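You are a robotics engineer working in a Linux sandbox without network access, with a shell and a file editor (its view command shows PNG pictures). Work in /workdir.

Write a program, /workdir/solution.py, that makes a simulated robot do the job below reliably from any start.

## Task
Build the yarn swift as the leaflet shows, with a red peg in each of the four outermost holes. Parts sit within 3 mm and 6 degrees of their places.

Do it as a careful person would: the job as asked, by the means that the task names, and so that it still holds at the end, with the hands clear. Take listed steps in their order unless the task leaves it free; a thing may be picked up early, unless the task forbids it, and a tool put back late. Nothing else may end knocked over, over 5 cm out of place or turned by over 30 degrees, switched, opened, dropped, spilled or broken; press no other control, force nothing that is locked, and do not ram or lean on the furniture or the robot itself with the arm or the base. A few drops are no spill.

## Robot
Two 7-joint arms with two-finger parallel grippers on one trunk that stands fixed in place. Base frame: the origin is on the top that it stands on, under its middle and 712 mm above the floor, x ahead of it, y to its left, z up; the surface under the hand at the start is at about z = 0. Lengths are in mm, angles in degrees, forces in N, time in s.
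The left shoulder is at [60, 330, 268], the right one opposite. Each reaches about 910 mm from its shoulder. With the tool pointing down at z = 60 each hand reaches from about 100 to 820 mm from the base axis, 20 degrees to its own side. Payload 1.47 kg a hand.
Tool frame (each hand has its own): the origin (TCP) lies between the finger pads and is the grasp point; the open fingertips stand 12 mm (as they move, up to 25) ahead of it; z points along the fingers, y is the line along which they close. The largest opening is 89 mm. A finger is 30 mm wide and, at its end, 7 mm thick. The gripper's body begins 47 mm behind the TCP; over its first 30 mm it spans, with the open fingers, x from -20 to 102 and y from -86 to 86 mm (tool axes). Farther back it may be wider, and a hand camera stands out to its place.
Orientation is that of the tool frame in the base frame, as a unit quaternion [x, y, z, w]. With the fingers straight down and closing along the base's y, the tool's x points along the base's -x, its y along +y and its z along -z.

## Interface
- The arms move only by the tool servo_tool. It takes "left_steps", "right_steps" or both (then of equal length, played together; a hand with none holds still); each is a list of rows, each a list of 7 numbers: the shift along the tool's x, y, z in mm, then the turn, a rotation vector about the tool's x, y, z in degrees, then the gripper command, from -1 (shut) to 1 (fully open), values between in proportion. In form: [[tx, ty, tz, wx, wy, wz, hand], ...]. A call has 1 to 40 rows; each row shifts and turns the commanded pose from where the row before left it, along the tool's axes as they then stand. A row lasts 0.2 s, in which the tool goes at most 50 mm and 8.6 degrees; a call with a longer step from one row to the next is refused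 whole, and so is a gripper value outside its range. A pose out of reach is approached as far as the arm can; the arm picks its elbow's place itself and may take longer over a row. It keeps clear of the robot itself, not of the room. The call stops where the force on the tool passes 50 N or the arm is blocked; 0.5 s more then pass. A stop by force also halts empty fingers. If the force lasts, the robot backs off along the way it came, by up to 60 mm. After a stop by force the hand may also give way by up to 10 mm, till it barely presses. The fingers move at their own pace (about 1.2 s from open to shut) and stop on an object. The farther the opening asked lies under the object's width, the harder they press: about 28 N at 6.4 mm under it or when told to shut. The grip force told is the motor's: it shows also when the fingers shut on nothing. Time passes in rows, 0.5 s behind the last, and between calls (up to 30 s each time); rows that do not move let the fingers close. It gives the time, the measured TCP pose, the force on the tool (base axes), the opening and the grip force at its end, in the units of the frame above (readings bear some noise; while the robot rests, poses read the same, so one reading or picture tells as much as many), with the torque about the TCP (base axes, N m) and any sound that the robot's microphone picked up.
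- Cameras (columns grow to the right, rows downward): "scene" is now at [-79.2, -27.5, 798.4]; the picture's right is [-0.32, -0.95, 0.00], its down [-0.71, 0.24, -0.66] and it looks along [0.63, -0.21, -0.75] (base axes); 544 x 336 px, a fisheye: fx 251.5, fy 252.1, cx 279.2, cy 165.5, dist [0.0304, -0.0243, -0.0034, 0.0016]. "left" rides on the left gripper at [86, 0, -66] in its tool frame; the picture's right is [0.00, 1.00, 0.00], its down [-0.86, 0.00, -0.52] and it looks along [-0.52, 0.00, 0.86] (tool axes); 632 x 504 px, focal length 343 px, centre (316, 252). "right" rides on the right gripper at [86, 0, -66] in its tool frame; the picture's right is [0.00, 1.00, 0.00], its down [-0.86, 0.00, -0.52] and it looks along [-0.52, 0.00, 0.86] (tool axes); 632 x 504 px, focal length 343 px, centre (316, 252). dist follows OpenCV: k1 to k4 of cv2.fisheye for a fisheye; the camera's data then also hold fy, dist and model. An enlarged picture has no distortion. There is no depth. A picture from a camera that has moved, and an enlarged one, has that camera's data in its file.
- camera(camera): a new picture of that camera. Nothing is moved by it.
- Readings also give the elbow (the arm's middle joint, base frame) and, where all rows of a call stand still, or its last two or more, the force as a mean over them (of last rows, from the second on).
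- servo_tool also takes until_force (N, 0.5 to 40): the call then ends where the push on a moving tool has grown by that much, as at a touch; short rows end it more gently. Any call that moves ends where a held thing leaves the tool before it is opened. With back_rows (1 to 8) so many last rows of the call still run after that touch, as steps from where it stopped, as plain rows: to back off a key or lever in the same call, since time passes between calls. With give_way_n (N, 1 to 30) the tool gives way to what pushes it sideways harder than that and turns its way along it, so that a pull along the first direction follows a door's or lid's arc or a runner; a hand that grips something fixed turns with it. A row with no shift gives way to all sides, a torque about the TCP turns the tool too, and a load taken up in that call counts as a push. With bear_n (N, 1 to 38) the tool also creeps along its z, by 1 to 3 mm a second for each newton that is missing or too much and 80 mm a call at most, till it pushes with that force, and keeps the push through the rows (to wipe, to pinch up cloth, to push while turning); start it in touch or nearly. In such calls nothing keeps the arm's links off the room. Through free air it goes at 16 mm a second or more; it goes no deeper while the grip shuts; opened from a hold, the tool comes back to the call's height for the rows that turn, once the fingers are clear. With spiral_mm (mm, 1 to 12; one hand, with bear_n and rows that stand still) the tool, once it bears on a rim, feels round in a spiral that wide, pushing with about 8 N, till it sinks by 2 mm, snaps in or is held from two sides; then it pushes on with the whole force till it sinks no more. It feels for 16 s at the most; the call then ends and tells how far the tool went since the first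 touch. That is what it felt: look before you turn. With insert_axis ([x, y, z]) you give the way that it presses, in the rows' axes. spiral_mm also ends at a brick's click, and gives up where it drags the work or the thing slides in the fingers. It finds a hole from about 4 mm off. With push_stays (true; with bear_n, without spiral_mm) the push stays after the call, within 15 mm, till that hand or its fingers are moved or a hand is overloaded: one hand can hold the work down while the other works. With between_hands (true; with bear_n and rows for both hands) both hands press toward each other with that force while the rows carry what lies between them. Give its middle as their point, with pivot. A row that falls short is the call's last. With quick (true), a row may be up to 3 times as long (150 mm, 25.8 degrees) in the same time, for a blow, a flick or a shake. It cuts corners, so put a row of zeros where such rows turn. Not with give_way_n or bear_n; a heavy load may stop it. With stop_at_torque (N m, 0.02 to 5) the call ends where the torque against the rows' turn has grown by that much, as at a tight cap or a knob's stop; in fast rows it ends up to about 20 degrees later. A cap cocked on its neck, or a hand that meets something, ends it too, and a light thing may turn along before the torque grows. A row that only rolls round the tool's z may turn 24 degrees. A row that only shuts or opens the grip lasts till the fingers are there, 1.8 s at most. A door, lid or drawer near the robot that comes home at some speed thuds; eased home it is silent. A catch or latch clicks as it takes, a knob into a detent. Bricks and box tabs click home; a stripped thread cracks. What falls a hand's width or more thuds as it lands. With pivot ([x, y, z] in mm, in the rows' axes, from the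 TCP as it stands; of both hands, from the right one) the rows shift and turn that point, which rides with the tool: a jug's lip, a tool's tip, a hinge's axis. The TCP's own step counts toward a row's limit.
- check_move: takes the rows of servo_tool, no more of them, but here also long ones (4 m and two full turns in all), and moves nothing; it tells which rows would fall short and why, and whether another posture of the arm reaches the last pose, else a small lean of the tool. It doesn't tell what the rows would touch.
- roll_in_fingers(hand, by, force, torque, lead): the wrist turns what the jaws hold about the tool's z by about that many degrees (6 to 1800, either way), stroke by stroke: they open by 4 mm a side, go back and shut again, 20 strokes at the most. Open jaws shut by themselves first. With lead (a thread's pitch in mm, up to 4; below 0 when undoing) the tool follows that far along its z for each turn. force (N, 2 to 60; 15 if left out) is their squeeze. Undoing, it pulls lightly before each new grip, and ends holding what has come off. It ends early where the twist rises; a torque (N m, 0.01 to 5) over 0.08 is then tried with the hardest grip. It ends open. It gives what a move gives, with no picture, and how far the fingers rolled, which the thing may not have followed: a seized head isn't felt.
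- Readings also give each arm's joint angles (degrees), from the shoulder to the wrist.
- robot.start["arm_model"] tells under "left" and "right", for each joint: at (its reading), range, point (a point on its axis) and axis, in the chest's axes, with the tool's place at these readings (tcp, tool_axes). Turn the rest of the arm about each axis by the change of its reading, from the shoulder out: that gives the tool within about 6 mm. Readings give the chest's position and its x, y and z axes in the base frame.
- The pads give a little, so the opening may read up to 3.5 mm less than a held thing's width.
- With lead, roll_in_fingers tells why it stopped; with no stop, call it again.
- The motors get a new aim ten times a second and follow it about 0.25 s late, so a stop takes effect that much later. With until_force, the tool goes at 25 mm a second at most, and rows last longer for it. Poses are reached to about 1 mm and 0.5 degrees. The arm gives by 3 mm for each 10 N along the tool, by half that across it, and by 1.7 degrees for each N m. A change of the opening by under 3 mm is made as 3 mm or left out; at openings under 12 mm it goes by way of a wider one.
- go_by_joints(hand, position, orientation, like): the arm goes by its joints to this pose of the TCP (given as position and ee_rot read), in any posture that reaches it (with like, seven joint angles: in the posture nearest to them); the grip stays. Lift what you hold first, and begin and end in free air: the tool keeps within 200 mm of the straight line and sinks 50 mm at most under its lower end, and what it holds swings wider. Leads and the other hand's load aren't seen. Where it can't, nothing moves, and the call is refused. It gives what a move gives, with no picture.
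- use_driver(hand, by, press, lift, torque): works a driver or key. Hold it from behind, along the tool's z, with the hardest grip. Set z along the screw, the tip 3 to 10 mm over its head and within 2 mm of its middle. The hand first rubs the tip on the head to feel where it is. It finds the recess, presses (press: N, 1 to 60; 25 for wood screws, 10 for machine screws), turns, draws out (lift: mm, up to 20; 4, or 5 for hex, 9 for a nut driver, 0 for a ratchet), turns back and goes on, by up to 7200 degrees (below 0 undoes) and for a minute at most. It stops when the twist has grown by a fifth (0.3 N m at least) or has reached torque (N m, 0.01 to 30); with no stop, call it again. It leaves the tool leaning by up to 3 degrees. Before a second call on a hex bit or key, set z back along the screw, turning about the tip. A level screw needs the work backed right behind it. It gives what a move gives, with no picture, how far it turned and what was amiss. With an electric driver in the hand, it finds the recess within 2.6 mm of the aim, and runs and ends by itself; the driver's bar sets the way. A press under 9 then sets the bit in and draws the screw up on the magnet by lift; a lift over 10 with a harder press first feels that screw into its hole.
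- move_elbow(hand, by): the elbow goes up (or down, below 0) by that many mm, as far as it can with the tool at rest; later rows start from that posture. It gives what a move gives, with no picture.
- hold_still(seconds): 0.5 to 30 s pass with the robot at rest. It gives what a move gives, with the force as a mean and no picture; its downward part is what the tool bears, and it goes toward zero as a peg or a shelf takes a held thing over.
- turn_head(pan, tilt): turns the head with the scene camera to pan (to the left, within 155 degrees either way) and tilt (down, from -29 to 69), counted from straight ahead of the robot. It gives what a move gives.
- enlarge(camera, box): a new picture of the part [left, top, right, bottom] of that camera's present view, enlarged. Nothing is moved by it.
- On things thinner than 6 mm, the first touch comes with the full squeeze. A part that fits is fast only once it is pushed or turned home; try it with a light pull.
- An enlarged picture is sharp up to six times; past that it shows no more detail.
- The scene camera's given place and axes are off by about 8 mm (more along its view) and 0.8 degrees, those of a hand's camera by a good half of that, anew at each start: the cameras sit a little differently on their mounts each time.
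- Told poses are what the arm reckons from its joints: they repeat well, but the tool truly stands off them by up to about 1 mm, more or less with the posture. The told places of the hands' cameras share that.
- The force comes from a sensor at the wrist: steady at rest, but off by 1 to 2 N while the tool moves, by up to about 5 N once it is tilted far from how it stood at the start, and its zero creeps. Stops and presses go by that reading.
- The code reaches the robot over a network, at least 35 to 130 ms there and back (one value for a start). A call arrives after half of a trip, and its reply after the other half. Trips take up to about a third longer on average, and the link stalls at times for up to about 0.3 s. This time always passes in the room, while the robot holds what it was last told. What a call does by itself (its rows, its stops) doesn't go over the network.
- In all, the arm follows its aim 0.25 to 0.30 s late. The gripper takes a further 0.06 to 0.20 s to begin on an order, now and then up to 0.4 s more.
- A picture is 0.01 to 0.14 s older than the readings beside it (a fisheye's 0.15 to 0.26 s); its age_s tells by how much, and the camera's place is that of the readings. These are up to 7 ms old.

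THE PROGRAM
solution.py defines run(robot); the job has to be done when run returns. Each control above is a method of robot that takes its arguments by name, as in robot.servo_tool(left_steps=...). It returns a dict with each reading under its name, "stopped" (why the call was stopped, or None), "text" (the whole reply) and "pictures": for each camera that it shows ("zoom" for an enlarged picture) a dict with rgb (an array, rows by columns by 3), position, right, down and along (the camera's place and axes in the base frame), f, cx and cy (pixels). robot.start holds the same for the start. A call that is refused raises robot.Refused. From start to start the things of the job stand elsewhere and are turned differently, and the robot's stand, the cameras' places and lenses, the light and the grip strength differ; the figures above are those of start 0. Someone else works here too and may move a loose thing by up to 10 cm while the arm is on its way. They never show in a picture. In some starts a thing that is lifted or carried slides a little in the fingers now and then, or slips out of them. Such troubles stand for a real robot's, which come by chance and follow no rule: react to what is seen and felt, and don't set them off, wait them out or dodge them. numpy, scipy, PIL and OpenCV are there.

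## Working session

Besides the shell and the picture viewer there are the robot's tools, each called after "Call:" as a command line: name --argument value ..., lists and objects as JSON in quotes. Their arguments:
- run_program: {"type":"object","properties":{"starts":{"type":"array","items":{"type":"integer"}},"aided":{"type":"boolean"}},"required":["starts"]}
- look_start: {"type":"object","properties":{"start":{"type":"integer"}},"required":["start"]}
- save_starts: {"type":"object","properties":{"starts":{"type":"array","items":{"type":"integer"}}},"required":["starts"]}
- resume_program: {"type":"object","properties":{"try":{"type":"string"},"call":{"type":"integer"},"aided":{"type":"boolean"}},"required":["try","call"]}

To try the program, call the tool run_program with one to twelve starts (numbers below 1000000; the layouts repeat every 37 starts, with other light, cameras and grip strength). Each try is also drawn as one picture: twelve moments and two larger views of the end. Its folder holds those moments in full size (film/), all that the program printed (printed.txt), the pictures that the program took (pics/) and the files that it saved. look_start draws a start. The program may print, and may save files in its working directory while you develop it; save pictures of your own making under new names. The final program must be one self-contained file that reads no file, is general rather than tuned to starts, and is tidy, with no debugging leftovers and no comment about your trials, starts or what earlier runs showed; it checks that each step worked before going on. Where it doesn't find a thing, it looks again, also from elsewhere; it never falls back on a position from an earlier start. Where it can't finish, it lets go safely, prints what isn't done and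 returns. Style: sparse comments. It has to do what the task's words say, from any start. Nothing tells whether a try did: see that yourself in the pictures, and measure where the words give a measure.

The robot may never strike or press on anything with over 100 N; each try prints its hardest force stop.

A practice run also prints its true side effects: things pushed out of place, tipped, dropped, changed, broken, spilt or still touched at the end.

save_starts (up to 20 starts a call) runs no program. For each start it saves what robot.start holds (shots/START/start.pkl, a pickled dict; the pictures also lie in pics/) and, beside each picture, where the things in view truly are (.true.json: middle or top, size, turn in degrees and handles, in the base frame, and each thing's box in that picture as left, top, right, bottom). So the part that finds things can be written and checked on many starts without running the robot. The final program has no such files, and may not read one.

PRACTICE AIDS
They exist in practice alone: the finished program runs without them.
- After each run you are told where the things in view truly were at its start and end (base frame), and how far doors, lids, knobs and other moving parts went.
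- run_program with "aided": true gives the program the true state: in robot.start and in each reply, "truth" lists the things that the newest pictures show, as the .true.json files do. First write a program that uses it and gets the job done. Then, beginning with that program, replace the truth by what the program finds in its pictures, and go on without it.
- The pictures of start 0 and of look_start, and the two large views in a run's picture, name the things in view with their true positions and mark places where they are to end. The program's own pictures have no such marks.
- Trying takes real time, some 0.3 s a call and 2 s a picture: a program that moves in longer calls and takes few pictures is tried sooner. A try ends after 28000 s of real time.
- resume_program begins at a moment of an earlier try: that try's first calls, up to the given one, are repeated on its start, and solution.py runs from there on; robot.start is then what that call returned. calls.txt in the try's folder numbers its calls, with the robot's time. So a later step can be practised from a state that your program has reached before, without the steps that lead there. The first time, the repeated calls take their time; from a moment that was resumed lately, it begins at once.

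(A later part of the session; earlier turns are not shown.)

View /tmp/slips.png

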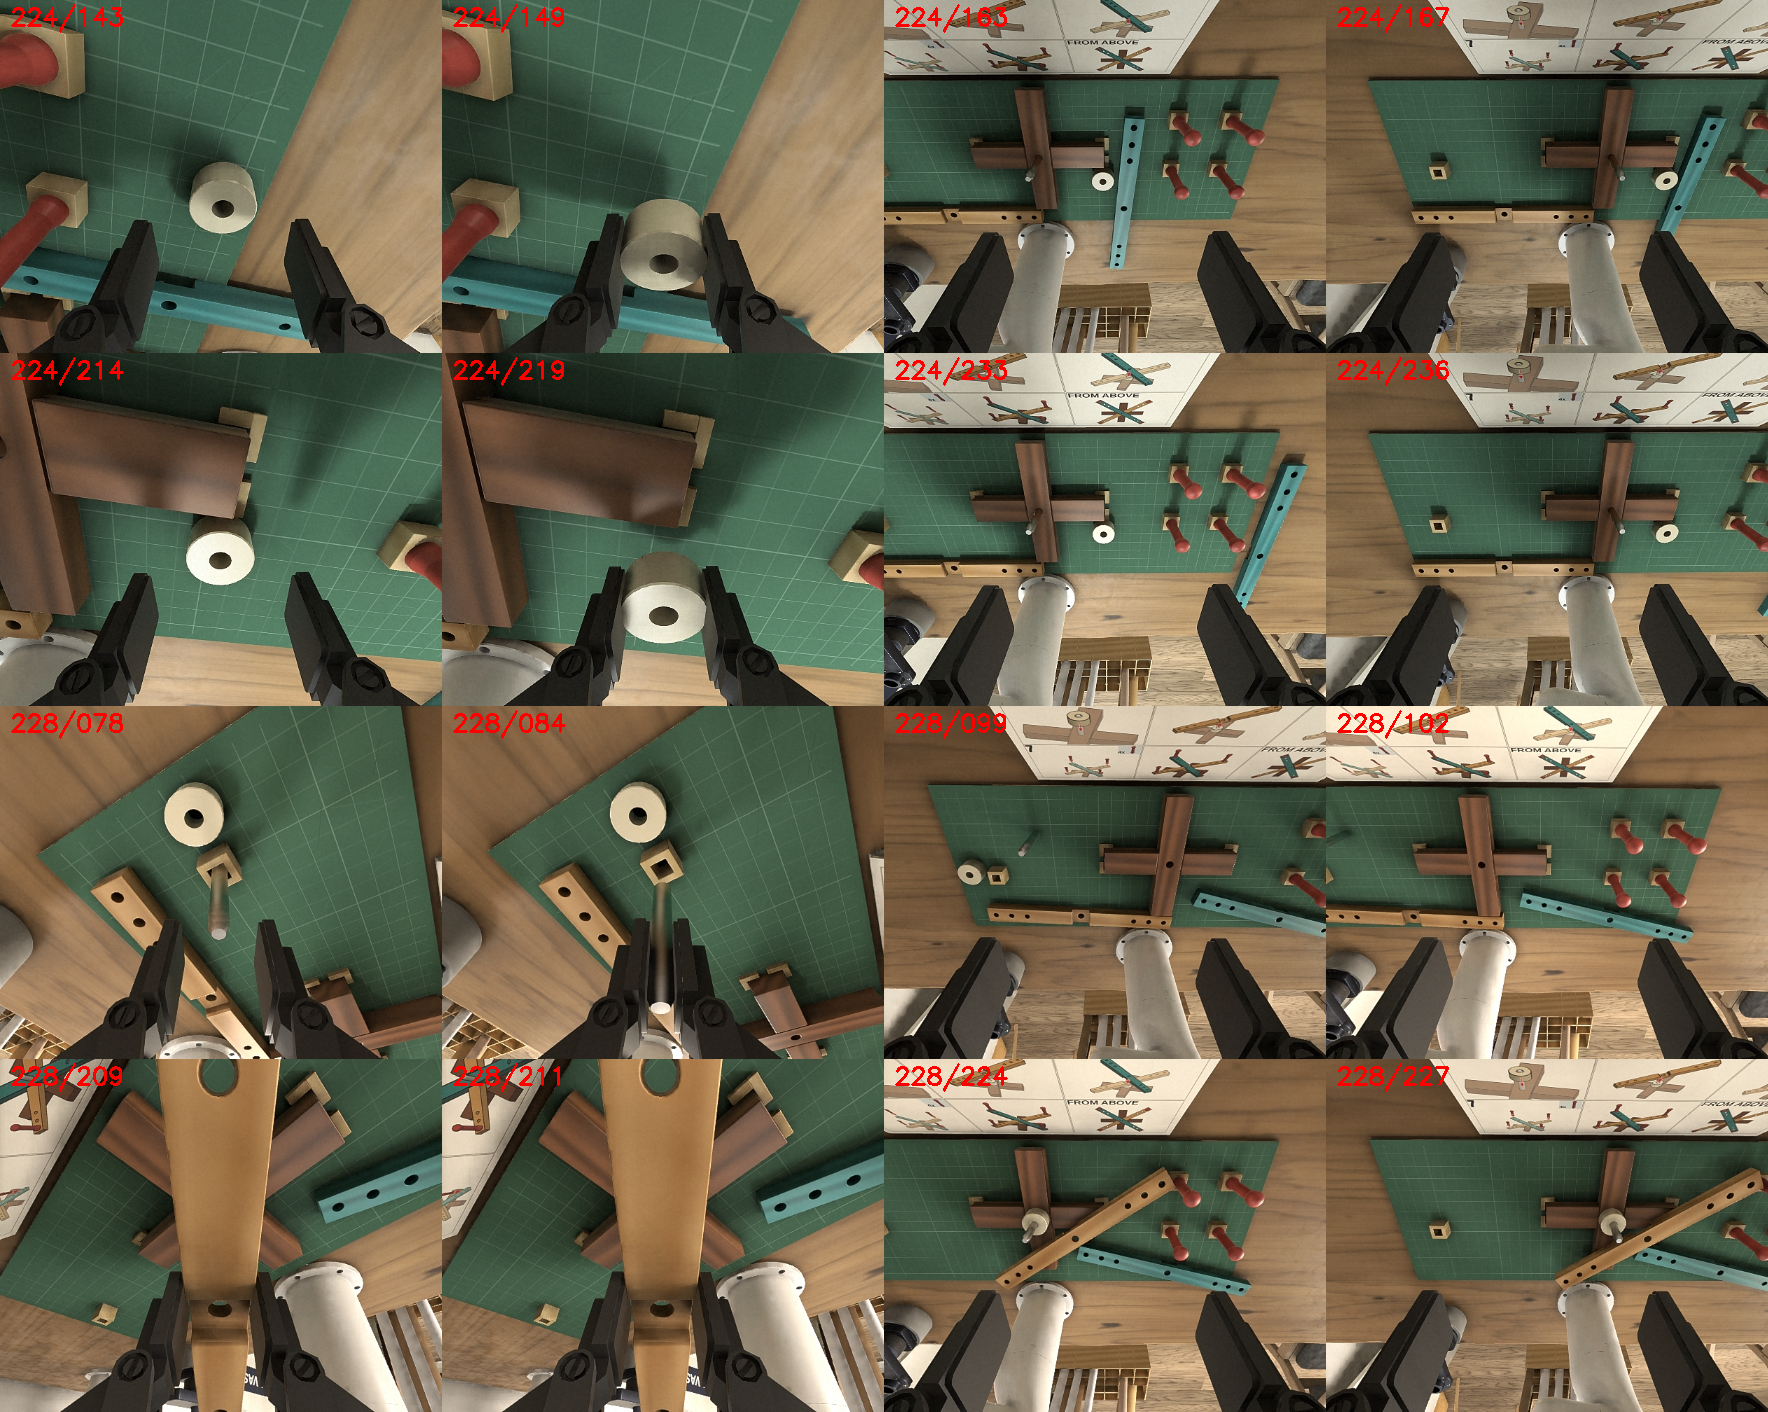

